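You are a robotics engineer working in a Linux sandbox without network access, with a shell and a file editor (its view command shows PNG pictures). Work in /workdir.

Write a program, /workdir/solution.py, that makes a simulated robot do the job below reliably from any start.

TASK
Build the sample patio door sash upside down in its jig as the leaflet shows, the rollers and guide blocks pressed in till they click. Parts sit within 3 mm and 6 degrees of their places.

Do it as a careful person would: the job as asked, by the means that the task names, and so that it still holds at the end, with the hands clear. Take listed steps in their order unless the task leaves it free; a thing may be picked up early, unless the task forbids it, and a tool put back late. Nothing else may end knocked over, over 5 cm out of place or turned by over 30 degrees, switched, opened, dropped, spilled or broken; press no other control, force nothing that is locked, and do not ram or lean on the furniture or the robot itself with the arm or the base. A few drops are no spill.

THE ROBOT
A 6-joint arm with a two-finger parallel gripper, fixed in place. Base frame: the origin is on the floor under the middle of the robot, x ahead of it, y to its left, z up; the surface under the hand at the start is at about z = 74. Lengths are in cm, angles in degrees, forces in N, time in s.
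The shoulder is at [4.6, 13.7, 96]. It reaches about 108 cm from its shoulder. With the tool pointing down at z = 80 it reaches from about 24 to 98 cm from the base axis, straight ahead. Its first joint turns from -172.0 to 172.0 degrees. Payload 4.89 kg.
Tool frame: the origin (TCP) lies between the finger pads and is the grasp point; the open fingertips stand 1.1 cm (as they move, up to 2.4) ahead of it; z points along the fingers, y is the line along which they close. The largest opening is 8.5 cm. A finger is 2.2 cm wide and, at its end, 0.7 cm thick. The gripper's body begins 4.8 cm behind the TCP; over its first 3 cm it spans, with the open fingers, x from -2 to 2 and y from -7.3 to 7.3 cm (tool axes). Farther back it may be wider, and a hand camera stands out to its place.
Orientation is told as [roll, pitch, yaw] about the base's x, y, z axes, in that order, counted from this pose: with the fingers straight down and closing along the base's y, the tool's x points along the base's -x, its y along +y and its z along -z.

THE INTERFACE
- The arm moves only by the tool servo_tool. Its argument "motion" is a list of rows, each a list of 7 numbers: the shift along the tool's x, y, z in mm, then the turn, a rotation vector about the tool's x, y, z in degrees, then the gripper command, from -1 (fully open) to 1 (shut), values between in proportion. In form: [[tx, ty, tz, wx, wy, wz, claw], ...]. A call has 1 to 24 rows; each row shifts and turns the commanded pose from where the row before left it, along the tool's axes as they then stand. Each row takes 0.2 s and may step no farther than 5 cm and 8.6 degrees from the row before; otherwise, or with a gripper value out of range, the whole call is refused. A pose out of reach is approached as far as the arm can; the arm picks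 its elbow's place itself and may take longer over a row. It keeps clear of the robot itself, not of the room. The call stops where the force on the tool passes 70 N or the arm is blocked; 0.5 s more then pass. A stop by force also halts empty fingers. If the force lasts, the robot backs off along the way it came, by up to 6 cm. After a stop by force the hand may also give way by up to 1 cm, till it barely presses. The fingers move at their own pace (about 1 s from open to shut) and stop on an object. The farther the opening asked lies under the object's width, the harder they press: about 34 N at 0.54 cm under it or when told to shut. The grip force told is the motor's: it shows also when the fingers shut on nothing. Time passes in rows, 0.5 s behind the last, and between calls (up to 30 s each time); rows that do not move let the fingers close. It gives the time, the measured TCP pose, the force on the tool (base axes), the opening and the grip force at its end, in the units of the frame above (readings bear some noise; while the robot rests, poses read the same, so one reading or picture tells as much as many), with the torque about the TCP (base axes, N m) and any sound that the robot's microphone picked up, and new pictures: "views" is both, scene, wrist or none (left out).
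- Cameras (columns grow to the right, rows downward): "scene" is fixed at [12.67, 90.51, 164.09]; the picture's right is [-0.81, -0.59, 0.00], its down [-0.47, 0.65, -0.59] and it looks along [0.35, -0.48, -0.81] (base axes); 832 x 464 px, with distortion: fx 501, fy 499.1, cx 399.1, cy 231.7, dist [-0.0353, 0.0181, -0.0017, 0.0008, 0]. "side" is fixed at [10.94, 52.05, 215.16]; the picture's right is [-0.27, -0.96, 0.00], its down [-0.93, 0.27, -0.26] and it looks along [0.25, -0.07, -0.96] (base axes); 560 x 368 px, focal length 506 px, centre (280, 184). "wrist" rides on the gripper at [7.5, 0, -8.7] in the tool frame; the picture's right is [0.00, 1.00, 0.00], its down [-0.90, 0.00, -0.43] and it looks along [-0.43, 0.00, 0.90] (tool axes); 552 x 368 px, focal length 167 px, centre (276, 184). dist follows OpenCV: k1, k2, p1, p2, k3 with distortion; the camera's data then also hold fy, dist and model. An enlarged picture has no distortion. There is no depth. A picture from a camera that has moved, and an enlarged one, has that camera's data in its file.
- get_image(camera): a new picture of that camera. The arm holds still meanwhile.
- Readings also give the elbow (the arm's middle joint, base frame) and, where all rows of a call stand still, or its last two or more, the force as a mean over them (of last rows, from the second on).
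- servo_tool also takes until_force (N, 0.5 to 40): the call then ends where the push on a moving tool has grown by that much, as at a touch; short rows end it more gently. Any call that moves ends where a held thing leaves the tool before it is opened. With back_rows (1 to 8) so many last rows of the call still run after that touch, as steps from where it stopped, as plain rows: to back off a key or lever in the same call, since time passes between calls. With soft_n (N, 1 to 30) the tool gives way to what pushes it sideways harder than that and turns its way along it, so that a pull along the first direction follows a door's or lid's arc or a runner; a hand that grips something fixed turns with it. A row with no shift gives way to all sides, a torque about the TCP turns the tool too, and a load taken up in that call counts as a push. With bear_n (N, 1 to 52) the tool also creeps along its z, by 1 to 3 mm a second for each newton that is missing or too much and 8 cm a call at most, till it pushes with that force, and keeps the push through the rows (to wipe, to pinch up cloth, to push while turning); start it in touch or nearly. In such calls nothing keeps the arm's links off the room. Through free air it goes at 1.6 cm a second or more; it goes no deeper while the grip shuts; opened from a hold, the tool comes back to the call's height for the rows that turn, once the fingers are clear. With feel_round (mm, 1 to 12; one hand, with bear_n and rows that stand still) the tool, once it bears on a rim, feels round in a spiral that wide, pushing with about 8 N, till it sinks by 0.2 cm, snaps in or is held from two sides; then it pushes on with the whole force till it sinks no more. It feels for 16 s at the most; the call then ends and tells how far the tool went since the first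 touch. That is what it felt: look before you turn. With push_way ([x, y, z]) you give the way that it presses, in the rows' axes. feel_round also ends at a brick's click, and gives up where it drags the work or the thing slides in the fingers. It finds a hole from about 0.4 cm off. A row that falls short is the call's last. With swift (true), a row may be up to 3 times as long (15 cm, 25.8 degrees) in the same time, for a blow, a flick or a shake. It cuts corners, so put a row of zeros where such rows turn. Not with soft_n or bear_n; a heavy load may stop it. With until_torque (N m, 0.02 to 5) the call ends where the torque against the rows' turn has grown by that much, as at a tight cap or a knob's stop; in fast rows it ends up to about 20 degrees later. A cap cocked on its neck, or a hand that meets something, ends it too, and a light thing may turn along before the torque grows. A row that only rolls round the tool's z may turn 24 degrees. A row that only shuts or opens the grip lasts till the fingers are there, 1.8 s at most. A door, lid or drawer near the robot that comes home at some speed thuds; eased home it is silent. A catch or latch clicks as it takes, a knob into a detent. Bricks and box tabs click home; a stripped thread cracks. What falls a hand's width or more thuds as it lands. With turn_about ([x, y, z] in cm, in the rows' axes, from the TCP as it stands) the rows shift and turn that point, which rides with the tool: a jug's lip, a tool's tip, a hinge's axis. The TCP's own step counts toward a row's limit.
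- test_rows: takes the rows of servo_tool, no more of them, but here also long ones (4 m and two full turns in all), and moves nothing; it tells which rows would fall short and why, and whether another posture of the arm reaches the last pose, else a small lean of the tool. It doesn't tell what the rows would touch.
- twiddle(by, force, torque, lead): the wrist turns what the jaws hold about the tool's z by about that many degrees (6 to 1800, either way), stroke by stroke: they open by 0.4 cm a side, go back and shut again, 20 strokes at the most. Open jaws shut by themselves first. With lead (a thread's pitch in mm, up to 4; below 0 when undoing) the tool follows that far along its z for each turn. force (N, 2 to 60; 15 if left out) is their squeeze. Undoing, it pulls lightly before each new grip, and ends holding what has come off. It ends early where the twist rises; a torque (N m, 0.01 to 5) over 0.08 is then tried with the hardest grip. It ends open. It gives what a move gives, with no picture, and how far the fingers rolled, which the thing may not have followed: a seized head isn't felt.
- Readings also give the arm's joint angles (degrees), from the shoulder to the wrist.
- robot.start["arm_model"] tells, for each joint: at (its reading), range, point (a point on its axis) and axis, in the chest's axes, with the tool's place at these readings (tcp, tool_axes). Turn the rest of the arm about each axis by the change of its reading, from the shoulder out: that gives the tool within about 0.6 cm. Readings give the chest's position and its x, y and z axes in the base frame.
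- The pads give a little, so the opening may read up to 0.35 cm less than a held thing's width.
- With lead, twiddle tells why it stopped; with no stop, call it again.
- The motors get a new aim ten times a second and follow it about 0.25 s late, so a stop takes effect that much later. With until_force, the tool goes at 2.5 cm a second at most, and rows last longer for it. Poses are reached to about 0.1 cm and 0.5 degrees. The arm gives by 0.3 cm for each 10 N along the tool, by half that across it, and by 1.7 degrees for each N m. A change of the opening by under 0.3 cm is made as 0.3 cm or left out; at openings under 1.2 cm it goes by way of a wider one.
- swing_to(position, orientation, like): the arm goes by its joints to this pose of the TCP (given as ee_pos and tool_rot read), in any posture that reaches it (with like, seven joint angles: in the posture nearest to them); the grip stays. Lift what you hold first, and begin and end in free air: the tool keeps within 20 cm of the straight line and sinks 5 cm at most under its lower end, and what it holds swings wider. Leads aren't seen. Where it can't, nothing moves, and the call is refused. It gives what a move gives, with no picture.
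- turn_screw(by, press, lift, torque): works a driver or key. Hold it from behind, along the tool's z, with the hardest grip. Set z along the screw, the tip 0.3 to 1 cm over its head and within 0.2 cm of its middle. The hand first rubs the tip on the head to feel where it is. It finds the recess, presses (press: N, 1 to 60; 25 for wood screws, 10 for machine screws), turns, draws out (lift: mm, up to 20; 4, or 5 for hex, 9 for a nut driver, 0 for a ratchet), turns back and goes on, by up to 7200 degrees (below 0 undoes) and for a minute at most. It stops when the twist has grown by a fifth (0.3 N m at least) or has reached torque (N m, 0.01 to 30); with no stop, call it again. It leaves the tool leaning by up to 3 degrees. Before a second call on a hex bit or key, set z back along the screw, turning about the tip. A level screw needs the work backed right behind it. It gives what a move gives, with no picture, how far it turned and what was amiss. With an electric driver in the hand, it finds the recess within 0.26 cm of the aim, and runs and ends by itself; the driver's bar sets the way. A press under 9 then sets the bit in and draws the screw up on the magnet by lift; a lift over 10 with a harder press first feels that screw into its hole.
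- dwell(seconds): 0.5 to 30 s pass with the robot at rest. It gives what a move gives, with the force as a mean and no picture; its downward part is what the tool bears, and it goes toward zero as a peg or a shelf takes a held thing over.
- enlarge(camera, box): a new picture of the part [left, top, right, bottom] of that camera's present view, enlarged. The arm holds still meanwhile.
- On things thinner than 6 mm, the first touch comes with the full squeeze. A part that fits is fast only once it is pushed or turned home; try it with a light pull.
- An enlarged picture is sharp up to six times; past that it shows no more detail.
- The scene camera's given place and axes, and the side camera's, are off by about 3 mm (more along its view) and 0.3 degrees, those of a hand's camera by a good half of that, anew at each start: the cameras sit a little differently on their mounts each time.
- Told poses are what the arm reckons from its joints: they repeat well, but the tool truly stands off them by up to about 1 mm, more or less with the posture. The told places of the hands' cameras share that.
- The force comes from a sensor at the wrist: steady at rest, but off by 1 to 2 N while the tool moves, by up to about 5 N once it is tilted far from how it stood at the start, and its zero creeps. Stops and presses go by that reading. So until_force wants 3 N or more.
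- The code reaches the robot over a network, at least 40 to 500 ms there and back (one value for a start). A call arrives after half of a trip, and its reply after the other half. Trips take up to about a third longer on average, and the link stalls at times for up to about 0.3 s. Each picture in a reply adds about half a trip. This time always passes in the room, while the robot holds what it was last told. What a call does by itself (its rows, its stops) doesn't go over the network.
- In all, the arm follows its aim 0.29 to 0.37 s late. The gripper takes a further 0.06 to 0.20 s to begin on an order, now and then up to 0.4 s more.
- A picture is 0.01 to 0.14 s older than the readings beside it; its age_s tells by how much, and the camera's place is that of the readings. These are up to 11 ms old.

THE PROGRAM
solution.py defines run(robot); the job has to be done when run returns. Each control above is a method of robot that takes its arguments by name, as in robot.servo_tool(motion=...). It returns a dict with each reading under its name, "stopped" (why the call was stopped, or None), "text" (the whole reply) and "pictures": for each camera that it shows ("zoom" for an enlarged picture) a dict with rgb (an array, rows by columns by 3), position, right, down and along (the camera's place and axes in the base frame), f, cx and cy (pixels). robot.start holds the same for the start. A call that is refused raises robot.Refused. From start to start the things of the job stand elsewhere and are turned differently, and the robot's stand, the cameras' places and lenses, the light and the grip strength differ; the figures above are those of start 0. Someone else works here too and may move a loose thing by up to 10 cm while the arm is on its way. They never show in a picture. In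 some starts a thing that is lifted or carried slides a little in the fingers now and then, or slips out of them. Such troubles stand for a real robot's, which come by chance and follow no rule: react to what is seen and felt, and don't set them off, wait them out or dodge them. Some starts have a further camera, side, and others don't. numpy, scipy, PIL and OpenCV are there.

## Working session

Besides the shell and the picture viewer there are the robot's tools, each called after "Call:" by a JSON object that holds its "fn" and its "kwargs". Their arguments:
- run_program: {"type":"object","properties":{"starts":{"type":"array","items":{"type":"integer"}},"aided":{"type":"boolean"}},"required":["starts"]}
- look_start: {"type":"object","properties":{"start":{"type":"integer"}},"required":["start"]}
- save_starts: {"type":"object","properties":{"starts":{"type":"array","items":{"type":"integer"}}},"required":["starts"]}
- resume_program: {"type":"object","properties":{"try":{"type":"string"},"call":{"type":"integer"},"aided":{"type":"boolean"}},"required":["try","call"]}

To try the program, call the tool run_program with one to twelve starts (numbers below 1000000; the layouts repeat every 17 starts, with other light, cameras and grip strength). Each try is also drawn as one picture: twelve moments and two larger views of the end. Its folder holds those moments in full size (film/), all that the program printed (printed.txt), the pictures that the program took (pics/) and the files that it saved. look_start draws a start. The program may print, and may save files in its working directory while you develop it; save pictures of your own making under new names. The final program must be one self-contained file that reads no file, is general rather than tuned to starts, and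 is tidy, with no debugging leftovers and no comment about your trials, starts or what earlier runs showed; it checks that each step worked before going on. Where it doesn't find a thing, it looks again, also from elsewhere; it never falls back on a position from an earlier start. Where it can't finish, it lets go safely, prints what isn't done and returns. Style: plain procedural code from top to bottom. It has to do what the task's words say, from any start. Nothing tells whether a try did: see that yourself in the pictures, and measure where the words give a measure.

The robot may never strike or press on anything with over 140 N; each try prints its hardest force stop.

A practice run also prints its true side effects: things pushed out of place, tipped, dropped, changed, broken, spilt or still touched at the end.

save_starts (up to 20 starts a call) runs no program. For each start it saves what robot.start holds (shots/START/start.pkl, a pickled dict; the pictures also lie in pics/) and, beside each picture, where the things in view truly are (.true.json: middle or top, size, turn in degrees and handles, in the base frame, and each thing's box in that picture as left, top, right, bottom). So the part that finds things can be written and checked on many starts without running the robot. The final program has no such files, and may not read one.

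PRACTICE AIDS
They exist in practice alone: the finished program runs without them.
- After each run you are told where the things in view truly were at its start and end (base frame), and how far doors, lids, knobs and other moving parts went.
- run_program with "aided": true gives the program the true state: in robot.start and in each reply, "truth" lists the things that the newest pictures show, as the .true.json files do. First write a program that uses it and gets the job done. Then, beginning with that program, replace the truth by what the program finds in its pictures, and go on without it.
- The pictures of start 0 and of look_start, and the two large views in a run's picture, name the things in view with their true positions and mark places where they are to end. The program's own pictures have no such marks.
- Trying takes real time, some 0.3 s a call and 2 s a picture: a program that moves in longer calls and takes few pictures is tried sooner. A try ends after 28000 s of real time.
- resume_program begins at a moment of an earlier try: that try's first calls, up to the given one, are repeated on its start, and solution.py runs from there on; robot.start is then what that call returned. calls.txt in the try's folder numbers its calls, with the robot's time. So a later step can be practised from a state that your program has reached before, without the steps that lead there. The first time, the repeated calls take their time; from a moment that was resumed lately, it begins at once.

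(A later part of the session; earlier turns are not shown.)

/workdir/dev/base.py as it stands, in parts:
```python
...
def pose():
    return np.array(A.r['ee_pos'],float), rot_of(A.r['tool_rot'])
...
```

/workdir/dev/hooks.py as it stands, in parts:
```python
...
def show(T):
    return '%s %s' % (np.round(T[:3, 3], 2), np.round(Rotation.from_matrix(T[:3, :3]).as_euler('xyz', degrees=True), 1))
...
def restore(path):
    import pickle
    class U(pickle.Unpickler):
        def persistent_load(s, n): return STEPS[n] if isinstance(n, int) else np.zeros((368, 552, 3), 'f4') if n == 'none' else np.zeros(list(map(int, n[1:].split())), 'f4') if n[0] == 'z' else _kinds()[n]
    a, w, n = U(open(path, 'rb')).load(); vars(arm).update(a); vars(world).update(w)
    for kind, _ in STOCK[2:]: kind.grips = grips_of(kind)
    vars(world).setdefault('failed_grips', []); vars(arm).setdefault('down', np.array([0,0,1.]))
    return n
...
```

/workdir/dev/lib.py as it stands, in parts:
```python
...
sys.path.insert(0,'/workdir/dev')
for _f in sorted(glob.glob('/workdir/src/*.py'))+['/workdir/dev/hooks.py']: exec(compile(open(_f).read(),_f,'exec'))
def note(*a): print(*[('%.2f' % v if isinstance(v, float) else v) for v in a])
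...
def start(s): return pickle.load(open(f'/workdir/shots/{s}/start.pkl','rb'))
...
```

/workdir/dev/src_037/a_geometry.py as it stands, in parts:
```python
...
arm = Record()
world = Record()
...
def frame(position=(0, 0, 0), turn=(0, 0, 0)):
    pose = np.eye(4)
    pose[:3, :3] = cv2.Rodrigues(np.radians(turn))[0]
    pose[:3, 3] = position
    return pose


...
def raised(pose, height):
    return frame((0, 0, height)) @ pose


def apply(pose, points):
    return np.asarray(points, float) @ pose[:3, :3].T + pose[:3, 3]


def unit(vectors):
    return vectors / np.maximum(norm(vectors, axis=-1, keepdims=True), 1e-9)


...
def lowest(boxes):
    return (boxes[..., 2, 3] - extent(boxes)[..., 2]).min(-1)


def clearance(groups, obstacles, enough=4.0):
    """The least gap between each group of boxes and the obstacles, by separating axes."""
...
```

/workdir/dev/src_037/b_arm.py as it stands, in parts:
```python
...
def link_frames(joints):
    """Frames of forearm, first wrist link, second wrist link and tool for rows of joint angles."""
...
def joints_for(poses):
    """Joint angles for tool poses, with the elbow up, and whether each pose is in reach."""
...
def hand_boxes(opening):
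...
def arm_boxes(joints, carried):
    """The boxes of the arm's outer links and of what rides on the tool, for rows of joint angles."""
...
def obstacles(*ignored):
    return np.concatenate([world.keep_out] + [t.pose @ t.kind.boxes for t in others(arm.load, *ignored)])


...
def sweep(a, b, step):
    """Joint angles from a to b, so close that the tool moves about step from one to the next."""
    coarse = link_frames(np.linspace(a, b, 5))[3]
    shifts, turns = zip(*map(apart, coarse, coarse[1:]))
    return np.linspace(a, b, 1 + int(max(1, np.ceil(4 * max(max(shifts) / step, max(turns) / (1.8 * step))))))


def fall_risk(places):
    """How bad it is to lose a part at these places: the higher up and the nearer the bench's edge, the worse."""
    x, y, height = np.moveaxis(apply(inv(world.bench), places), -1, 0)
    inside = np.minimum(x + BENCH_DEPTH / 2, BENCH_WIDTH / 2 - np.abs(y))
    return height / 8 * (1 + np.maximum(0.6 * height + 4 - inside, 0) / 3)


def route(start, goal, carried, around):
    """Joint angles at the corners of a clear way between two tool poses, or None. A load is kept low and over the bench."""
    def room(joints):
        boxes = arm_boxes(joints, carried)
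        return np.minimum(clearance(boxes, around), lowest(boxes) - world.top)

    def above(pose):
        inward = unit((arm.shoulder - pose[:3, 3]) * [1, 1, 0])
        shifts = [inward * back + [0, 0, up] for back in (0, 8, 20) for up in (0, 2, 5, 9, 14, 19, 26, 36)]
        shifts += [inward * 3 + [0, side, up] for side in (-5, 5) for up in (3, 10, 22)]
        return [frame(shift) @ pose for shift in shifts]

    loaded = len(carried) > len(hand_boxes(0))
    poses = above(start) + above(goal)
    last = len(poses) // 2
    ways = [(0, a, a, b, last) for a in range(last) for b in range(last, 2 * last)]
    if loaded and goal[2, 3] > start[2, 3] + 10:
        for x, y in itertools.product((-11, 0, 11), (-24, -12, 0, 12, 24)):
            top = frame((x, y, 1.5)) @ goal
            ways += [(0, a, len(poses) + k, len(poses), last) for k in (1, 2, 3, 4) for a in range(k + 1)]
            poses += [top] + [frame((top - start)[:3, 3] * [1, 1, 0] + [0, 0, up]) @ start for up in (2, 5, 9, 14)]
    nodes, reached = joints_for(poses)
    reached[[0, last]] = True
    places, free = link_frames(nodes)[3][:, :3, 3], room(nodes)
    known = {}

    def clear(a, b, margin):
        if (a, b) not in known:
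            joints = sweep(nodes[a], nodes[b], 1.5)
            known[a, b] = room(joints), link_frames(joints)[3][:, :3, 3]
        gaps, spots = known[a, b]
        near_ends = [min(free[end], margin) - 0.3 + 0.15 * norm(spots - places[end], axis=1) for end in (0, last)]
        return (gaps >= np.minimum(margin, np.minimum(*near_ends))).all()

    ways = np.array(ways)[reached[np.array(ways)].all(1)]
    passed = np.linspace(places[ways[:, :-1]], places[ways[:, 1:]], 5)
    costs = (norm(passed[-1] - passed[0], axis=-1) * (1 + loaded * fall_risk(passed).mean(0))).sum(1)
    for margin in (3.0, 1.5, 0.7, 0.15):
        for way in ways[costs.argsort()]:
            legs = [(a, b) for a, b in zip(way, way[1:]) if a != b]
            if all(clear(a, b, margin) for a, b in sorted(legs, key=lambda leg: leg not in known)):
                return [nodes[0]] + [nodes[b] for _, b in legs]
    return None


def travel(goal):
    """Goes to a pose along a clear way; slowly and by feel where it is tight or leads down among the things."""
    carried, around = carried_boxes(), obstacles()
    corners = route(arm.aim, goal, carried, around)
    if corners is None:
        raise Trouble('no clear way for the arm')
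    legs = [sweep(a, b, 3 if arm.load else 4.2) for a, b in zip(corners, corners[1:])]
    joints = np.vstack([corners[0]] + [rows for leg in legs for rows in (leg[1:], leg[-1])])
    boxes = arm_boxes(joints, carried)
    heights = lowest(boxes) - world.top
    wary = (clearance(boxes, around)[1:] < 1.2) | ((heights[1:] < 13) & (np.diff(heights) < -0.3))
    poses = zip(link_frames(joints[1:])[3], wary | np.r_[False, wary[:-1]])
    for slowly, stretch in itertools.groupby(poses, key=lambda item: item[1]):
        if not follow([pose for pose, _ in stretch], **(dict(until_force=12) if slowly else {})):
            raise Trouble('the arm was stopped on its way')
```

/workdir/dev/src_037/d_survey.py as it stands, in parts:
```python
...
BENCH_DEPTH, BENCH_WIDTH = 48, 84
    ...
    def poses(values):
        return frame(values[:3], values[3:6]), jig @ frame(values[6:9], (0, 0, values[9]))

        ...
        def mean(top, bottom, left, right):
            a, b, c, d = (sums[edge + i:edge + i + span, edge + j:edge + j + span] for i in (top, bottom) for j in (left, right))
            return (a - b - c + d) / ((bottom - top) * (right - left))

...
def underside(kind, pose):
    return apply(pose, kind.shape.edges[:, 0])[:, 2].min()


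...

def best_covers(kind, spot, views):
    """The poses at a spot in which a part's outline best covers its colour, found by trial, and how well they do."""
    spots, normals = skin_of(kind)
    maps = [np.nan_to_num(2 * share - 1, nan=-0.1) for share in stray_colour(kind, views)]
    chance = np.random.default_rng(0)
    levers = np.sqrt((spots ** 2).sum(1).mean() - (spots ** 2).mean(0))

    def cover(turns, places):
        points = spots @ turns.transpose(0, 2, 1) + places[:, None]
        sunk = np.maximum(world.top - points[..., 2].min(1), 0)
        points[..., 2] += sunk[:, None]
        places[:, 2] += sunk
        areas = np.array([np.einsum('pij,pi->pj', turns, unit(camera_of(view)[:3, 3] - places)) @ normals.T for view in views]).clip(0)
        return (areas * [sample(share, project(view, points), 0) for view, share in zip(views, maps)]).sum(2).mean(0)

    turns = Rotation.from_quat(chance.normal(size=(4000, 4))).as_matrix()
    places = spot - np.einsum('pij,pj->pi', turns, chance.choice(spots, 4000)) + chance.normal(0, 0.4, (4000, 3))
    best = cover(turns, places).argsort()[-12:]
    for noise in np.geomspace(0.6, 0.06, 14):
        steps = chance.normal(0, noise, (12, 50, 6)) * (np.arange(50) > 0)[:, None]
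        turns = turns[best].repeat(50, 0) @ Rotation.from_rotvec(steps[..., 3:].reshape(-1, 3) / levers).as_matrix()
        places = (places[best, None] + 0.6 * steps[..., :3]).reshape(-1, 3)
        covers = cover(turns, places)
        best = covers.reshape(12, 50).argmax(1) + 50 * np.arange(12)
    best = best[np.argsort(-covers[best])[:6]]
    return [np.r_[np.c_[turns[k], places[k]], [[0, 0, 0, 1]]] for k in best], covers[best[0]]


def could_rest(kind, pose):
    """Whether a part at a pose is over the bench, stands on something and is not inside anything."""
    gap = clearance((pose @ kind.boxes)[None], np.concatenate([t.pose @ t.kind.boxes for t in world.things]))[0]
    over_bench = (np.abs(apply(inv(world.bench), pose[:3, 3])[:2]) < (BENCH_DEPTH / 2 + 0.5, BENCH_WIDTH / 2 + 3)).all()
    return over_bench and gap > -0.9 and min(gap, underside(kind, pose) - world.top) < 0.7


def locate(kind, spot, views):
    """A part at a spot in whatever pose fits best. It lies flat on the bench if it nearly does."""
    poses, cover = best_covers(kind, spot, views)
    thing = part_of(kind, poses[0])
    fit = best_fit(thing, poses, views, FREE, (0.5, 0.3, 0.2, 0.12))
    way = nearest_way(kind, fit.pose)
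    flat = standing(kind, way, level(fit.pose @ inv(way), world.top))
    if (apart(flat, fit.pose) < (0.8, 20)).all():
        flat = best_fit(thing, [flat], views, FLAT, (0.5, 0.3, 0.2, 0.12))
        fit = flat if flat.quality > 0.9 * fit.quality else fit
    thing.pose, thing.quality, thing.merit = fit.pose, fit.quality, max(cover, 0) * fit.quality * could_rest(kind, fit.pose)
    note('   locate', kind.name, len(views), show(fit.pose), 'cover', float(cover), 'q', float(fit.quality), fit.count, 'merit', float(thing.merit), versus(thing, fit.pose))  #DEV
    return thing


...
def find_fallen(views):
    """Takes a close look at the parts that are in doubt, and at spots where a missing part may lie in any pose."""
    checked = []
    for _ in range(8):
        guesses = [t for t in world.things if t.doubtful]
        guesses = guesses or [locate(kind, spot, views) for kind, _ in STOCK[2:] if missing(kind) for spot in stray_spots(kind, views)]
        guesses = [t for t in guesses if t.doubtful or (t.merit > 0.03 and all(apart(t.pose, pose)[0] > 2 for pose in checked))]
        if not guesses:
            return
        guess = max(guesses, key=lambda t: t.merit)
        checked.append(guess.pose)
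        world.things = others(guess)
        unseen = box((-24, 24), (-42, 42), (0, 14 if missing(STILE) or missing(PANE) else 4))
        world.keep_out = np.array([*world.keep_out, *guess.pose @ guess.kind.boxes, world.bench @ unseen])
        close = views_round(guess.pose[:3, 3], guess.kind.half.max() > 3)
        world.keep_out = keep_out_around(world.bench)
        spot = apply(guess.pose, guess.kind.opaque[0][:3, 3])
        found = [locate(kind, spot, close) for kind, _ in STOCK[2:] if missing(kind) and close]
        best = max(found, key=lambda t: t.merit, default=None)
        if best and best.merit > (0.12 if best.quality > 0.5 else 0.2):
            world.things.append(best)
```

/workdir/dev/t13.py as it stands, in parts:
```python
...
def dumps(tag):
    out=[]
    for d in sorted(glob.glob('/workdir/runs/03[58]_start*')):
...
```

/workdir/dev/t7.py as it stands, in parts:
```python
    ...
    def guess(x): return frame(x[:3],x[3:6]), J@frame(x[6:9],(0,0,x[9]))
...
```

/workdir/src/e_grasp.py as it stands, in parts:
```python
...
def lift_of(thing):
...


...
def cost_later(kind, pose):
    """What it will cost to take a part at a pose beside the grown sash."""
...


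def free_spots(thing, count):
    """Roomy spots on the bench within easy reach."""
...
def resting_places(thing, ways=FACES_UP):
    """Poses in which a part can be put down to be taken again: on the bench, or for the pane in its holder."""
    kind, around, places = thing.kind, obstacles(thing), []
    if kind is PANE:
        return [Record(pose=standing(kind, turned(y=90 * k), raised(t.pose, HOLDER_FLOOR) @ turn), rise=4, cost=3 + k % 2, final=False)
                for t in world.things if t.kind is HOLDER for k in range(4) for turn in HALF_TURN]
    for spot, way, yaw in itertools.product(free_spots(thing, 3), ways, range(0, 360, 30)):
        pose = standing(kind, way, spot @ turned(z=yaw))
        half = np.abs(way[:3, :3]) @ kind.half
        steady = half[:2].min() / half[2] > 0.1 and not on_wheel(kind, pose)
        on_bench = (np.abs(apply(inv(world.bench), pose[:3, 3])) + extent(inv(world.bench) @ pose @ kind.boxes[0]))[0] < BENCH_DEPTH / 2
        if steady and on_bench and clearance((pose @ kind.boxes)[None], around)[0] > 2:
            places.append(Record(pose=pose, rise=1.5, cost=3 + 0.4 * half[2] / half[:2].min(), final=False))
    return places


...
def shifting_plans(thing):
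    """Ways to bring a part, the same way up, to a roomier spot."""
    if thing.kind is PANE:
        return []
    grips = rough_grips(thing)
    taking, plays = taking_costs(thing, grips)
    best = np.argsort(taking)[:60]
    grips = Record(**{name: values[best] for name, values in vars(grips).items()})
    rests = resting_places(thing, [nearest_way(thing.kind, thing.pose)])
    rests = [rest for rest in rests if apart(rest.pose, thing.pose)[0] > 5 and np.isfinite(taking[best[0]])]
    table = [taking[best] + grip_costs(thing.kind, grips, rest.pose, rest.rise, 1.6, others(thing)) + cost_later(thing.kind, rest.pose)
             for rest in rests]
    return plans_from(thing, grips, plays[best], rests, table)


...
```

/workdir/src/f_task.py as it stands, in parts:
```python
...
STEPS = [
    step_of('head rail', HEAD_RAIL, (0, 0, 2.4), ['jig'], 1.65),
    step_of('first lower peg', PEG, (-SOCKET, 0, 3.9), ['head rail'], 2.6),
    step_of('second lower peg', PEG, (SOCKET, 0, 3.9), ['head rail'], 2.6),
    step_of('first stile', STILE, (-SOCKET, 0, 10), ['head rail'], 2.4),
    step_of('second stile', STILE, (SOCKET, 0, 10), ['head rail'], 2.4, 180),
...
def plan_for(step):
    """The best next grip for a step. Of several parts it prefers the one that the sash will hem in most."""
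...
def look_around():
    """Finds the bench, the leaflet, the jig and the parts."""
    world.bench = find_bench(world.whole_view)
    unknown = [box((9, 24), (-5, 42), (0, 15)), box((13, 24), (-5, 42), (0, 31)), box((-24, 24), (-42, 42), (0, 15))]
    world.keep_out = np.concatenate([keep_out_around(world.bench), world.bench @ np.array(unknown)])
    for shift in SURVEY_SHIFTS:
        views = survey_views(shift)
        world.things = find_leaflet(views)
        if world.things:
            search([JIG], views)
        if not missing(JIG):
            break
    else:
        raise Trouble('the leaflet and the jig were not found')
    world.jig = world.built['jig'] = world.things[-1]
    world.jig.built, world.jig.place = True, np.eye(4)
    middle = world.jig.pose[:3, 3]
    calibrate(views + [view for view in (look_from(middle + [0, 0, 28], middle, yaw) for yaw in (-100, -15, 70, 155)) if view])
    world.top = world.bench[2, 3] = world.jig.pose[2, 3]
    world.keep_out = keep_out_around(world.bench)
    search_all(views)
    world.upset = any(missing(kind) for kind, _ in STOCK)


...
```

```bash
cd /workdir && cp -r src dev/src_041 && cat > dev/ed.py <<'E'
def sub(f,a,b):
    f='/workdir/src/'+{'T':'f_task','G':'e_grasp','S':'d_survey','A':'b_arm','V':'c_vision','P':'a_parts','M':'a_geometry'}.get(f,f)+'.py'
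    s=open(f).read(); assert s.count(a)==1,(f,a,s.count(a)); open(f,'w').write(s.replace(a,b))
E
python3 - <<'E'
exec(open('/workdir/dev/ed.py').read())
sub('A','''    """How bad it is to lose a part at these places: the higher up and the nearer the bench's edge, the worse."""
    x, y, height = np.moveaxis(apply(inv(world.bench), places), -1, 0)
    inside = np.minimum(x + BENCH_DEPTH / 2, BENCH_WIDTH / 2 - np.abs(y))
''','''    """How bad it is to lose a part at these places: the higher up and the nearer the bench's edge or the leaflet, the worse."""
    x, y, height = np.moveaxis(apply(inv(world.bench), places), -1, 0)
    from_leaflet = norm(np.maximum(np.abs(apply(inv(world.leaflet.pose), places)[..., :2]) - (0, 21), 0), axis=-1)
    inside = np.min([x + BENCH_DEPTH / 2, BENCH_WIDTH / 2 - np.abs(y), from_leaflet - 4], 0)
''')
sub('A','''    ways = [(0, a, a, b, last) for a in range(last) for b in range(last, 2 * last)]
    if loaded and goal[2, 3] > start[2, 3] + 10:
        for x, y in itertools.product((-11, 0, 11), (-24, -12, 0, 12, 24)):
            top = frame((x, y, 1.5)) @ goal
            ways += [(0, a, len(poses) + k, len(poses), last) for k in (1, 2, 3, 4) for a in range(k + 1)]
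''','''    ways = [(0, a, a, b, b, last) for a in range(last) for b in range(last, 2 * last)]
    if loaded and goal[2, 3] > start[2, 3] + 10:
        poses.append(frame((-6, 0, 1.5)) @ goal)
        for x, y in itertools.product((-11, -6, 0, 11), (-24, -12, 0, 12, 24)):
            top = frame((x, y, 1.5)) @ goal
            ways += [(0, a, len(poses) + k, len(poses), b, last) for k in (1, 2, 3, 4) for a in range(k + 1) for b in (last, 2 * last)]
''')
sub('A','''    costs = (norm(passed[-1] - passed[0], axis=-1) * (1 + loaded * fall_risk(passed).mean(0))).sum(1)
''','''    costs = (norm(passed[-1] - passed[0], axis=-1) * (1 + fall_risk(passed).mean(0) if loaded else 1)).sum(1)
''')
sub('T','''    world.jig = world.built['jig'] = world.things[-1]
''','''    world.leaflet, world.jig = world.things
    world.built['jig'] = world.jig
''')
sub('S','''def best_covers(kind, spot, views):
    """The poses at a spot in which a part's outline best covers its colour, found by trial, and how well they do."""
''','''def best_covers(kind, spot, views, guess):
    """The poses at a spot in which a part's outline best covers its colour, found by trial, and how well they do."""
''')
sub('S','''    best = cover(turns, places).argsort()[-12:]
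''','''    if guess:
        turns[0], places[0] = guess.pose[:3, :3], guess.pose[:3, 3]
    best = cover(turns, places).argsort()[-12:]
''')
sub('S','''def locate(kind, spot, views):''','''def locate(kind, spot, views, guess=None):''')
sub('S','''best_covers(kind, spot, views)
''','''best_covers(kind, spot, views, guess)
''')
sub('S','''found = [locate(kind, spot, close) for''','''found = [locate(kind, spot, close, guess) for''')
sub('S','''    gap = clearance((pose @ kind.boxes)[None], np.concatenate([t.pose @ t.kind.boxes for t in world.things]))[0]
''','''    gaps = [clearance((pose @ kind.boxes)[None], t.pose @ t.kind.boxes)[0] for t in world.things]
''')
sub('S','''    return over_bench and gap > -0.9 and min(gap, underside(kind, pose) - world.top) < 0.7
''','''    return over_bench and min(gaps) > -0.9 - 0.1 * kind.half.max() and min(*gaps, underside(kind, pose) - world.top) < 0.7
''')
E
sed -i "s/    vars(world).setdefault('failed_grips', \[\]);/    world.leaflet = [t for t in world.things if t.kind is LEAFLET][0]; vars(world).setdefault('failed_grips', []);/" dev/hooks.py; grep -n "world.leaflet" dev/hooks.py | cut -c1-80
cat > /tmp/t.py <<'E'
exec(open('/workdir/dev/t13.py').read().split("if __name__")[0])
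import time
for i in (5,9,13):
  step=STEPS[i]
  for path in dumps(STEPS[i-1].name+' built')[:6]:
    restore(path); pl=plan_for(step); th=pl.thing; t0=time.process_time()
    loaded=np.concatenate([hand_boxes(pl.width), inv(pl.tool) @ th.kind.boxes])
    c=route(raised(th.pose,lift_of(th))@pl.tool,raised(pl.goal.pose,pl.goal.rise)@pl.tool,loaded,obstacles(th))
    print(step.name,*[np.round((T@inv(pl.tool))[:3,3]-world.jig.pose[:3,3]).astype(int) for T in link_frames(np.array(c))[3]],'%.2f'%(time.process_time()-t0))
E
python3 /tmp/t.py
```

```text
46:    world.leaflet = [t for t in world.things if t.kind is LEAFLET][0]; vars(w
pane [-1 25 10] [-13   9  15] [-2  3 28] [ 0  0 25] 0.11
pane [ 6 27 10] [-6 24 15] [-6 24 26] [ 0  0 25] 0.17
pane [ 7 28 10] [-6 24 15] [-6 24 26] [-6  0 26] [ 0  0 25] 0.20
pane [ 5 30 10] [-6 24 15] [-6 24 26] [-6  0 26] [ 0  0 25] 0.21
pane [ 4 31 10] [-6 24 12] [-6 24 26] [-6  0 26] [ 0  0 25] 0.20
pane [ 5 25 10] [-5 24 15] [-6 24 26] [-6  0 26] [ 0  0 25] 0.22
first roller [-10 -21   2] [-10 -21  28] [-2 -2 27] [ 0 -6 24] 0.84
first roller [ -9 -31   2] [ -9 -31  21] [ -2 -12  27] [ 0 -5 24] 0.39
first roller [ 9 -7  2] [ 9 -7 28] [-13  27  39] [-13  27   3] 0.38
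first roller [ -5 -35   2] [ -8 -30  24] [ -3 -12  27] [ 0 -5 24] 0.51
first roller [-16 -25   2] [-19 -31  24] [ 0 -6 24] 0.78
first roller [ -5 -35   2] [ -8 -30  24] [ -3 -12  27] [ 0 -5 24] 0.48
dust seal [-15 -39   3] [-15 -39   8] [-11 -12  17] [-11 -12  25] [-6  0 25] [ 0  0 24] 0.51
dust seal [ 20 -30   3] [ -6 -24  17] [ -6 -24  25] [-6  0 25] [ 0  0 24] 0.38
dust seal [ -4 -38   3] [ -7 -33  13] [-3 -6 34] [ 0  0 24] 0.68
dust seal [-13  20   3] [-11  12  17] [-11  12  25] [-6  0 25] [ 0  0 24] 0.44
dust seal [ 13 -18   3] [-11 -24  17] [-11 -24  25] [-6  0 25] [ 0  0 24] 0.75
dust seal [ 8 -8  3] [ 11 -12  12] [ 11 -12  25] [-6  0 25] [ 0  0 24] 0.25
```

```bash
cd /workdir && cat > /tmp/t.py <<'E'
exec(open('/workdir/dev/t13.py').read().split("if __name__")[0])
step=STEPS[9]
for path in [dumps(STEPS[8].name+' built')[k] for k in (0,4)]:
    restore(path); pl=plan_for(step); th=pl.thing
    loaded=np.concatenate([hand_boxes(pl.width), inv(pl.tool) @ th.kind.boxes]); around=obstacles(th)
    start,goal=raised(th.pose,lift_of(th))@pl.tool,raised(pl.goal.pose,pl.goal.rise)@pl.tool
    print(show(start),show(goal),joints_for([start,goal])[0].round())
    def room(joints):
        boxes = arm_boxes(joints, loaded)
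        return np.minimum(clearance(boxes, around), lowest(boxes) - world.top)
    for x,y in itertools.product((-6,0,11),(-24,-12)):
        top=frame((x,y,1.5))@goal; low=frame((top-start)[:3,3]*[1,1,0]+[0,0,5])@start
        j,r=joints_for([raised(start,5),low,top,goal]); print(x,y,r,room(j),[round(room(sweep(a,b,1.5)).min(),1) for a,b in zip(j,j[1:])])
E
python3 /tmp/t.py
```

```text
[48.02 22.24 78.  ] [180.    0.  -44.4] [56.65 36.86 98.85] [ 0.2 90.   0. ] [[  12.   21.  128.  149.   90. -124.]
 [  37.   45.  115.  250.  127.   -0.]]
-6 -24 [ True  True False  True] [4. 4. 4. 2.] [np.float64(4.0), np.float64(3.1), np.float64(0.5)]
-6 -12 [ True  True False  True] [4.   2.22 3.96 2.  ] [np.float64(2.2), np.float64(-0.5), np.float64(2.0)]
0 -24 [ True  True False  True] [4.   4.   1.15 2.  ] [np.float64(4.0), np.float64(1.1), np.float64(0.4)]
0 -12 [ True  True  True  True] [ 4.   -0.01  3.5   2.  ] [np.float64(-0.0), np.float64(-3.4), np.float64(2.0)]
11 -24 [ True  True  True  True] [4.   1.64 0.24 2.  ] [np.float64(1.6), np.float64(0.2), np.float64(0.1)]
11 -12 [ True  True  True  True] [4.   2.85 2.05 2.  ] [np.float64(-0.1), np.float64(0.9), np.float64(0.3)]
[48.14 12.24 78.  ] [-180.     0.   146.6] [61.8  31.88 98.84] [ 0. 90.  0.] [[ -2.  18. 133. 151.  90.  32.]
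 [ 28.  45. 116. 251. 118.  -0.]]
-6 -24 [ True  True False  True] [4. 4. 4. 2.] [np.float64(4.0), np.float64(3.9), np.float64(1.8)]
-6 -12 [ True  True False  True] [4.   1.99 3.99 2.  ] [np.float64(2.0), np.float64(-1.7), np.float64(2.0)]
0 -24 [ True  True  True  True] [4.   4.   3.48 2.  ] [np.float64(4.0), np.float64(2.3), np.float64(0.7)]
0 -12 [ True  True  True  True] [ 4.   -0.61  3.5   2.  ] [np.float64(-0.6), np.float64(-2.1), np.float64(2.0)]
11 -24 [ True  True  True  True] [4.   3.88 0.02 2.  ] [np.float64(3.9), np.float64(0.0), np.float64(-0.1)]
11 -12 [ True  True  True  True] [ 4.   -0.6   2.05  2.  ] [np.float64(-0.9), np.float64(-0.6), np.float64(0.6)]
```

```bash
cd /workdir && python3 - <<'E'
exec(open('/workdir/dev/ed.py').read())
s=open('src/b_arm.py').read()
a=s.index('def route('); b=s.index('def travel(')
s=s[:a]+'''def possible_ways(start, goal, rising):
    """Poses, and ways through them as rows of their numbers. A rising way keeps low till it is near the goal."""
    def above(pose):
        inward = unit((arm.shoulder - pose[:3, 3]) * [1, 1, 0])
        shifts = [inward * back + [0, 0, up] for back in (0, 8, 20) for up in (0, 2, 5, 9, 14, 19, 26, 36)]
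        shifts += [inward * 3 + [0, side, up] for side in (-5, 5) for up in (3, 10, 22)]
        return [frame(shift) @ pose for shift in shifts]

    poses = above(start) + above(goal)
    last = len(poses) // 2
    ways = [(0, a, a, b, b, last) for a in range(last) for b in range(last, 2 * last)]
    poses.append(frame((-6, 0, 1.5)) @ goal)
    for x, y in itertools.product((-11, -6, 0, 11), (-24, -12, 0, 12, 24)) if rising else ():
        top, first = frame((x, y, 1.5)) @ goal, len(poses)
        shift = (top - start)[:3, 3]
        poses += [top] + [frame((*shift[:2], up)) @ start for up in (2, 5, 9, 14, shift[2], shift[2] + 6)]
        ways += [(0, a, first + low, first + high, b, last) for low in (1, 2, 3, 4) for a in range(low + 1)
                 for high in (0, 5, 6) for b in (last, last + 2, 2 * last)]
    return poses, np.array(ways)


def route(start, goal, carried, around):
    """Joint angles at the corners of a clear way between two tool poses, or None. A load is kept where a fall does least harm."""
    def room(joints):
        boxes = arm_boxes(joints, carried)
        return np.minimum(clearance(boxes, around), lowest(boxes) - world.top)

    @functools.lru_cache(None)
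    def gaps_on(a, b):
        joints = sweep(nodes[a], nodes[b], 1.5)
        return room(joints), link_frames(joints)[3][:, :3, 3]

    @functools.lru_cache(None)
    def clear(a, b, margin):
        gaps, spots = gaps_on(a, b) if a != b else (free[[a]], places[[a]])
        near_ends = [min(free[end], margin) - 0.3 + 0.15 * norm(spots - places[end], axis=1) for end in ends]
        return (gaps >= np.minimum(margin, np.minimum(*near_ends))).all()

    loaded = len(carried) > len(hand_boxes(0))
    poses, ways = possible_ways(start, goal, loaded and goal[2, 3] > start[2, 3] + 10)
    nodes, reached = joints_for(poses)
    ends = ways[0, [0, -1]]
    reached[ends] = True
    places, free, ways = link_frames(nodes)[3][:, :3, 3], room(nodes), ways[reached[ways].all(1)]
    lengths = np.maximum(norm(np.diff(places[ways], axis=1), axis=-1), np.abs(np.diff(nodes[ways], axis=1)).max(-1) / 2.5)
    risks = fall_risk(np.linspace(places[ways[:, :-1]], places[ways[:, 1:]], 5)).mean(0) if loaded else 0
    costs = np.outer((1, 1.25 if loaded else 10, 100, 1000), (lengths * (1 + risks)).sum(1))
    for tier, k in zip(*np.unravel_index(costs.argsort(None), costs.shape)):
        way, margin = ways[k].tolist(), (3.0, 1.5, 0.7, 0.15)[tier]
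        if all(clear(a, b, margin) for a, b in [*zip(way, way), *zip(way[::-1][1:], way[::-1])]):
            return [nodes[node] for node, _ in itertools.groupby(way)]
    return None


'''+s[b:]
open('src/b_arm.py','w').write(s)
sub('G','''    for spot, way, yaw in itertools.product(free_spots(thing, 3), ways, range(0, 360, 30)):
''','''    for spot, way, yaw in itertools.product(free_spots(thing, 3), ways, range(0, 360, 30)):
        passed = np.linspace(thing.pose[:3, 3], spot[:3, 3], 12)
        detour = 0.03 * norm(passed[0] - passed[-1]) + 0.5 * (norm(passed - world.jig.pose[:3, 3], axis=1) < 12).sum()
''')
sub('G','cost=3 + 0.4 * half[2] / half[:2].min(), final=False','cost=2.5 + detour + 0.4 * half[2] / half[:2].min(), final=False')
sub('G','''+ cost_later(thing.kind, rest.pose)
''','''+ rest.cost + cost_later(thing.kind, rest.pose)
''')
E
cat > dev/t14.py <<'E'
exec(open('/workdir/dev/t13.py').read().split("if __name__")[0])
import time
for i in map(int,sys.argv[1:]):
  step=STEPS[i]
  for path in dumps(STEPS[i-1].name+' built')[:7]:
    restore(path); pl=plan_for(step); th=pl.thing; t0=time.process_time()
    loaded=np.concatenate([hand_boxes(pl.width), inv(pl.tool) @ th.kind.boxes])
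    c=route(raised(th.pose,lift_of(th))@pl.tool,raised(pl.goal.pose,pl.goal.rise)@pl.tool,loaded,obstacles(th))
    print(step.name,*[np.round((T@inv(pl.tool))[:3,3]-world.jig.pose[:3,3]).astype(int) for T in link_frames(np.array(c))[3]],'%.2f'%(time.process_time()-t0))
E
python3 dev/t14.py 5 9 10
```

```text
pane [-1 25 10] [-13   9  15] [-2  3 28] [ 0  0 25] 0.13
pane [ 6 27 10] [-6 24 15] [-6 24 26] [ 0  0 25] 0.26
pane [ 7 28 10] [-6 24 15] [-6 24 26] [-6  0 26] [ 0  0 25] 0.28
pane [ 5 30 10] [-6 24 15] [-6 24 26] [-6  0 26] [ 0  0 25] 0.28
pane [ 4 31 10] [-9 16 15] [-2  3 28] [ 0  0 25] 0.18
pane [ 5 25 10] [-5 24 15] [-6 24 26] [-6  0 26] [ 0  0 25] 0.23
pane [-2 24 10] [-6 24 15] [-6 24 26] [ 0  0 25] 0.24
first roller [-10 -21   2] [-28 -30   4] [ -6 -10  24] [ 0 -6 24] 0.52
first roller [ -9 -31   2] [ -9 -31  16] [ 0 -5 24] 0.21
first roller [ 9 -7  2] [  7 -13  24] [  1 -28   6] [  3 -23   3] 0.61
first roller [ -5 -35   2] [ -3 -12  34] [ 0 -5 24] 0.17
first roller [-16 -25   2] [-24 -27   2] [ -7 -10  29] [ 0 -6 24] 0.24
first roller [ -5 -35   2] [ -5 -35   7] [ -3 -12  34] [ 0 -5 24] 0.22
first roller [ -2 -23   2] [-21 -30   4] [ -2 -12  34] [ 0 -6 24] 0.50
second roller [ -8 -24   2] [ -2 -22   7] [ -2 -22   2] 0.02
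second roller [ -1 -30   2] [ -9 -33  11] [-2 -2 27] [ 0  6 24] 0.48
second roller [ 16 -27   2] [ -4 -29  21] [-2  9 27] [ 0  6 24] 0.80
second roller [  8 -20   2] [  0 -22  28] [-7  2 33] [ 0  6 24] 1.68
second roller [  1 -18   2] [ -7 -21   4] [-12 -15   2] 0.02
second roller [-14 -21   2] [-14 -21   4] [-16  -7  24] [ 0  6 24] 0.73
second roller [ 11 -23   2] [  3 -25  16] [-13 -34   6] [-11 -28   3] 0.23
```

```bash
cd /workdir && ls && wc -l src/*.py && cat src/b_arm.py
```

```text
dev
pics
runs
shots
solution.py
src
start0
  145 src/a_geometry.py
   87 src/a_parts.py
  248 src/b_arm.py
  176 src/c_vision.py
  474 src/d_survey.py
  216 src/e_grasp.py
  554 src/f_task.py
 1900 total


# ---------------------------------------------------------------- the arm's geometry

POINTING_DOWN = turned(y=180)
UPPER_ARM, FOREARM, WRIST_ASIDE, WRIST_AHEAD, HAND_LENGTH = 42.5, 39.2, 13.35, 10.0, 24.2
JOINT_LOW = np.array([-165, -90, 14, -60, 25, -170])
JOINT_HIGH = np.array([165, 105, 158, 265, 155, 170])
FULL_OPENING = 8.52


def spin(axis, angles):
    a, b = {'x': (1, 2), 'y': (2, 0), 'z': (0, 1)}[axis]
    poses = np.tile(np.eye(4), (len(angles), 1, 1))
    poses[:, a, a] = poses[:, b, b] = np.cos(np.radians(angles))
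    poses[:, b, a] = np.sin(np.radians(angles))
    poses[:, a, b] = -poses[:, b, a]
    return poses


def link_frames(joints):
    """Frames of forearm, first wrist link, second wrist link and tool for rows of joint angles."""
    j = np.atleast_2d(joints).T
    elbow = frame(arm.shoulder) @ spin('z', j[0]) @ spin('y', j[1]) @ frame((0, 0, UPPER_ARM)) @ spin('y', j[2])
    first = elbow @ frame((0, 0, FOREARM)) @ spin('y', -j[3])
    second = first @ frame((WRIST_AHEAD, WRIST_ASIDE, 0)) @ spin('x', 90 - j[4])
    tool = second @ spin('z', -j[5]) @ frame((0, 0, -HAND_LENGTH)) @ POINTING_DOWN
    return elbow, first, second, tool


def joints_for(poses):
    """Joint angles for tool poses, with the elbow up, and whether each pose is in reach."""
    poses = np.reshape(poses, (-1, 4, 4))
    wrist = poses[:, :3, 3] - HAND_LENGTH * poses[:, :3, 2] - arm.shoulder
    radius = np.sqrt(np.maximum((wrist[:, :2] ** 2).sum(1) - WRIST_ASIDE ** 2, 1))
    pan = np.degrees(np.arctan2(wrist[:, 1], wrist[:, 0]) - np.arctan2(WRIST_ASIDE, radius))
    rest = spin('z', -pan) @ poses @ POINTING_DOWN
    pitch = np.arctan2(rest[:, 0, 2], rest[:, 2, 2])
    roll = np.arcsin(np.clip(-rest[:, 1, 2], -1, 1))
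    twist = np.arctan2(rest[:, 1, 0], rest[:, 1, 1])
    out, up = radius - WRIST_AHEAD * np.cos(pitch), wrist[:, 2] + WRIST_AHEAD * np.sin(pitch)
    bend = np.arccos(np.clip((out ** 2 + up ** 2 - UPPER_ARM ** 2 - FOREARM ** 2) / (2 * UPPER_ARM * FOREARM), -1, 1))
    lean = np.arctan2(out, up) - np.arctan2(FOREARM * np.sin(bend), UPPER_ARM + FOREARM * np.cos(bend))
    joints = np.c_[pan, np.degrees(np.c_[lean, bend, lean + bend - pitch, np.pi / 2 - roll, -twist])]
    return joints, ((joints > JOINT_LOW) & (joints < JOINT_HIGH)).all(1)


def fingertip(opening):
    """How far the fingertips stand ahead of the TCP."""
    return np.sqrt(5.715 ** 2 - (opening / 2 - 0.55) ** 2) - 3.27


@functools.lru_cache(None)
def hand_boxes(opening):
    tip, half = fingertip(opening), opening / 2
    boxes = [box((-2, 2), np.array([-1, 1]) * max(half + 3.2, 6.6), (-10, tip - 6.2)),
             box((-3.9, 3.9), (-4.3, 4.3), (-16, -6.8)),
             box((3, 10.5), (-2, 2), (-14.5, -8.2)),
             box((-7, -3), (-2.5, 2.5), (-14, -6.8))]
    for side in (-1, 1):
        boxes += [box((-1.1, 1.1), side * (half + np.array([0, 0.8])), (tip - 1.9, tip)),
                  box((-1.3, 1.3), side * (half + np.array([0, 1.6])), (tip - 3.6, tip - 1.9)),
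                  box((-2, 2), side * (half + np.array([0, 3.1])), (tip - 6.2, tip - 3.6))]
    return np.array(boxes)


def arm_boxes(joints, carried):
    """The boxes of the arm's outer links and of what rides on the tool, for rows of joint angles."""
    elbow, first, second, tool = link_frames(joints)
    thick = np.array([-4.2, 4.2])
    links = [elbow @ box(thick, (-4.2, 5), (0, FOREARM + 4.2)),
             elbow @ box((-6, 6), (-6, 19), (-6, 12)),
             first @ box(thick, (-6, WRIST_ASIDE + 4.2), thick),
             first @ box((-6, WRIST_AHEAD + 4.2), WRIST_ASIDE + thick, thick),
             second @ box(thick, thick, (-10, 6))]
    return np.concatenate([np.stack(links, 1), tool[:, None] @ carried], 1)


def carried_boxes():
    hand = hand_boxes(arm.opening)
    return np.concatenate([hand, arm.hold @ arm.load.kind.boxes]) if arm.load else hand


def others(*ignored):
    return [thing for thing in world.things if not any(thing is other for other in ignored)]


def obstacles(*ignored):
    return np.concatenate([world.keep_out] + [t.pose @ t.kind.boxes for t in others(arm.load, *ignored)])


# ---------------------------------------------------------------- moving

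def told_pose(reply):
    pose = frame(reply['ee_pos'])
    pose[:3, :3] = Rotation.from_euler('xyz', reply['tool_rot'], degrees=True).as_matrix()
    return pose @ POINTING_DOWN


def line(start, end, step):
    """Poses from start to end, at most step apart and within the turn that a row allows."""
    distance, angle = apart(start, end)
    count = int(max(1, np.ceil(distance / step), np.ceil(angle / 8)))
    change = inv(start) @ end
    return [start @ frame(change[:3, 3] * k / count, turn_of(change) * k / count) for k in range(1, count + 1)]


def send(poses, options):
    """One call of the arm, with a row for each pose. Gives the poses that it passed, back from where it is now."""
    rows, aims = [], [arm.aim]
    for pose in poses:
        change = inv(aims[-1]) @ pose
        shift, turn = np.round(change[:3, 3], 2), np.round(turn_of(change), 1)
        rows.append([float(v) for v in (*shift * 10, *turn, arm.claw)])
        aims.append(aims[-1] @ frame(shift, turn))
    arm.reply = robot.servo_tool(motion=rows, **options)
    arm.opening, arm.aim, arm.told = arm.reply['gripper_width'], aims[-1], told_pose(arm.reply)
    arm.snapped |= any(sound in str(arm.reply.get('heard')) for sound in ('snap', 'click'))
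    arm.stopped = arm.reply['stopped'] or ('out of reach' if 'out of reach' in arm.reply['text'] else '')
    if arm.stopped:
        passed = [pose for a, b in zip(aims, aims[1:]) for pose in [a, *line(a, b, 0.1)]]
        nearest = min(passed, key=lambda pose: apart(pose, arm.told) @ [1, 0.1])
        arm.aim = nearest if (apart(nearest, arm.told) < (0.5, 2)).all() else arm.told
    note('  servo', len(rows), options or '', apart(arm.aim, arm.told), brief(arm.reply))  #DEV
    return aims[::-1]


def follow(poses, **options):
    """Leads the tool through the poses. Tells whether it came to the last."""
    for first in range(0, len(poses), 24):
        way_back = send(poses[first:first + 24], options)
        stopped = arm.stopped
        if arm.load and 'left the tool' in stopped:
            send([arm.aim] * 5, {})
        if arm.load and arm.opening < 0.3:
            world.things = others(arm.load)
            name, arm.load = arm.load.kind.name, None
            raise Trouble(f'the {name} slipped out of the fingers')
        if stopped == 'out of reach':
            raise Trouble('the place is out of reach')
        if stopped:
            return False
        if (apart(arm.aim, arm.told) > (1.2, 4)).any():
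            nearest = np.argmin([apart(pose, arm.told) @ [1, 0.1] for pose in way_back])
            send(way_back[1:nearest + 2], {})
            raise Trouble('something is in the way of the arm')
    return True


def move(*poses, step=2.0, **options):
    """Moves along straight lines."""
    return follow([p for a, b in zip((arm.aim, *poses), poses) for p in line(a, b, step)], **options)


def set_opening(opening):
    arm.claw = float(np.clip(1 - 2 * opening / FULL_OPENING, -1, 1))
    follow([arm.aim])


def settle(pose):
    """Goes to a pose with a last step that is large enough for the arm to follow it exactly."""
    return move(raised(pose, 0.35) @ turned(z=1.5), pose, pose, step=0.9)


def sweep(a, b, step):
    """Joint angles from a to b, so close that the tool moves about step from one to the next."""
    coarse = link_frames(np.linspace(a, b, 5))[3]
    shifts, turns = zip(*map(apart, coarse, coarse[1:]))
    return np.linspace(a, b, 1 + int(max(1, np.ceil(4 * max(max(shifts) / step, max(turns) / (1.8 * step))))))


def fall_risk(places):
    """How bad it is to lose a part at these places: the higher up and the nearer the bench's edge or the leaflet, the worse."""
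    x, y, height = np.moveaxis(apply(inv(world.bench), places), -1, 0)
    from_leaflet = norm(np.maximum(np.abs(apply(inv(world.leaflet.pose), places)[..., :2]) - (0, 21), 0), axis=-1)
    inside = np.min([x + BENCH_DEPTH / 2, BENCH_WIDTH / 2 - np.abs(y), from_leaflet - 4], 0)
    return height / 8 * (1 + np.maximum(0.6 * height + 4 - inside, 0) / 3)


def possible_ways(start, goal, rising):
    """Poses, and ways through them as rows of their numbers. A rising way keeps low till it is near the goal."""
    def above(pose):
        inward = unit((arm.shoulder - pose[:3, 3]) * [1, 1, 0])
        shifts = [inward * back + [0, 0, up] for back in (0, 8, 20) for up in (0, 2, 5, 9, 14, 19, 26, 36)]
        shifts += [inward * 3 + [0, side, up] for side in (-5, 5) for up in (3, 10, 22)]
        return [frame(shift) @ pose for shift in shifts]

    poses = above(start) + above(goal)
    last = len(poses) // 2
    ways = [(0, a, a, b, b, last) for a in range(last) for b in range(last, 2 * last)]
    poses.append(frame((-6, 0, 1.5)) @ goal)
    for x, y in itertools.product((-11, -6, 0, 11), (-24, -12, 0, 12, 24)) if rising else ():
        top, first = frame((x, y, 1.5)) @ goal, len(poses)
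        shift = (top - start)[:3, 3]
        poses += [top] + [frame((*shift[:2], up)) @ start for up in (2, 5, 9, 14, shift[2], shift[2] + 6)]
        ways += [(0, a, first + low, first + high, b, last) for low in (1, 2, 3, 4) for a in range(low + 1)
                 for high in (0, 5, 6) for b in (last, last + 2, 2 * last)]
    return poses, np.array(ways)


def route(start, goal, carried, around):
    """Joint angles at the corners of a clear way between two tool poses, or None. A load is kept where a fall does least harm."""
    def room(joints):
        boxes = arm_boxes(joints, carried)
        return np.minimum(clearance(boxes, around), lowest(boxes) - world.top)

    @functools.lru_cache(None)
    def gaps_on(a, b):
        joints = sweep(nodes[a], nodes[b], 1.5)
        return room(joints), link_frames(joints)[3][:, :3, 3]

    @functools.lru_cache(None)
    def clear(a, b, margin):
        gaps, spots = gaps_on(a, b) if a != b else (free[[a]], places[[a]])
        near_ends = [min(free[end], margin) - 0.3 + 0.15 * norm(spots - places[end], axis=1) for end in ends]
        return (gaps >= np.minimum(margin, np.minimum(*near_ends))).all()

    loaded = len(carried) > len(hand_boxes(0))
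    poses, ways = possible_ways(start, goal, loaded and goal[2, 3] > start[2, 3] + 10)
    nodes, reached = joints_for(poses)
    ends = ways[0, [0, -1]]
    reached[ends] = True
    places, free, ways = link_frames(nodes)[3][:, :3, 3], room(nodes), ways[reached[ways].all(1)]
    lengths = np.maximum(norm(np.diff(places[ways], axis=1), axis=-1), np.abs(np.diff(nodes[ways], axis=1)).max(-1) / 2.5)
    risks = fall_risk(np.linspace(places[ways[:, :-1]], places[ways[:, 1:]], 5)).mean(0) if loaded else 0
    costs = np.outer((1, 1.25 if loaded else 10, 100, 1000), (lengths * (1 + risks)).sum(1))
    for tier, k in zip(*np.unravel_index(costs.argsort(None), costs.shape)):
        way, margin = ways[k].tolist(), (3.0, 1.5, 0.7, 0.15)[tier]
        if all(clear(a, b, margin) for a, b in [*zip(way, way), *zip(way[::-1][1:], way[::-1])]):
            return [nodes[node] for node, _ in itertools.groupby(way)]
    return None


def travel(goal):
    """Goes to a pose along a clear way; slowly and by feel where it is tight or leads down among the things."""
    carried, around = carried_boxes(), obstacles()
    corners = route(arm.aim, goal, carried, around)
    if corners is None:
        raise Trouble('no clear way for the arm')
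    legs = [sweep(a, b, 3 if arm.load else 4.2) for a, b in zip(corners, corners[1:])]
    joints = np.vstack([corners[0]] + [rows for leg in legs for rows in (leg[1:], leg[-1])])
    boxes = arm_boxes(joints, carried)
    heights = lowest(boxes) - world.top
    wary = (clearance(boxes, around)[1:] < 1.2) | ((heights[1:] < 13) & (np.diff(heights) < -0.3))
    poses = zip(link_frames(joints[1:])[3], wary | np.r_[False, wary[:-1]])
    for slowly, stretch in itertools.groupby(poses, key=lambda item: item[1]):
        if not follow([pose for pose, _ in stretch], **(dict(until_force=12) if slowly else {})):
            raise Trouble('the arm was stopped on its way')
```

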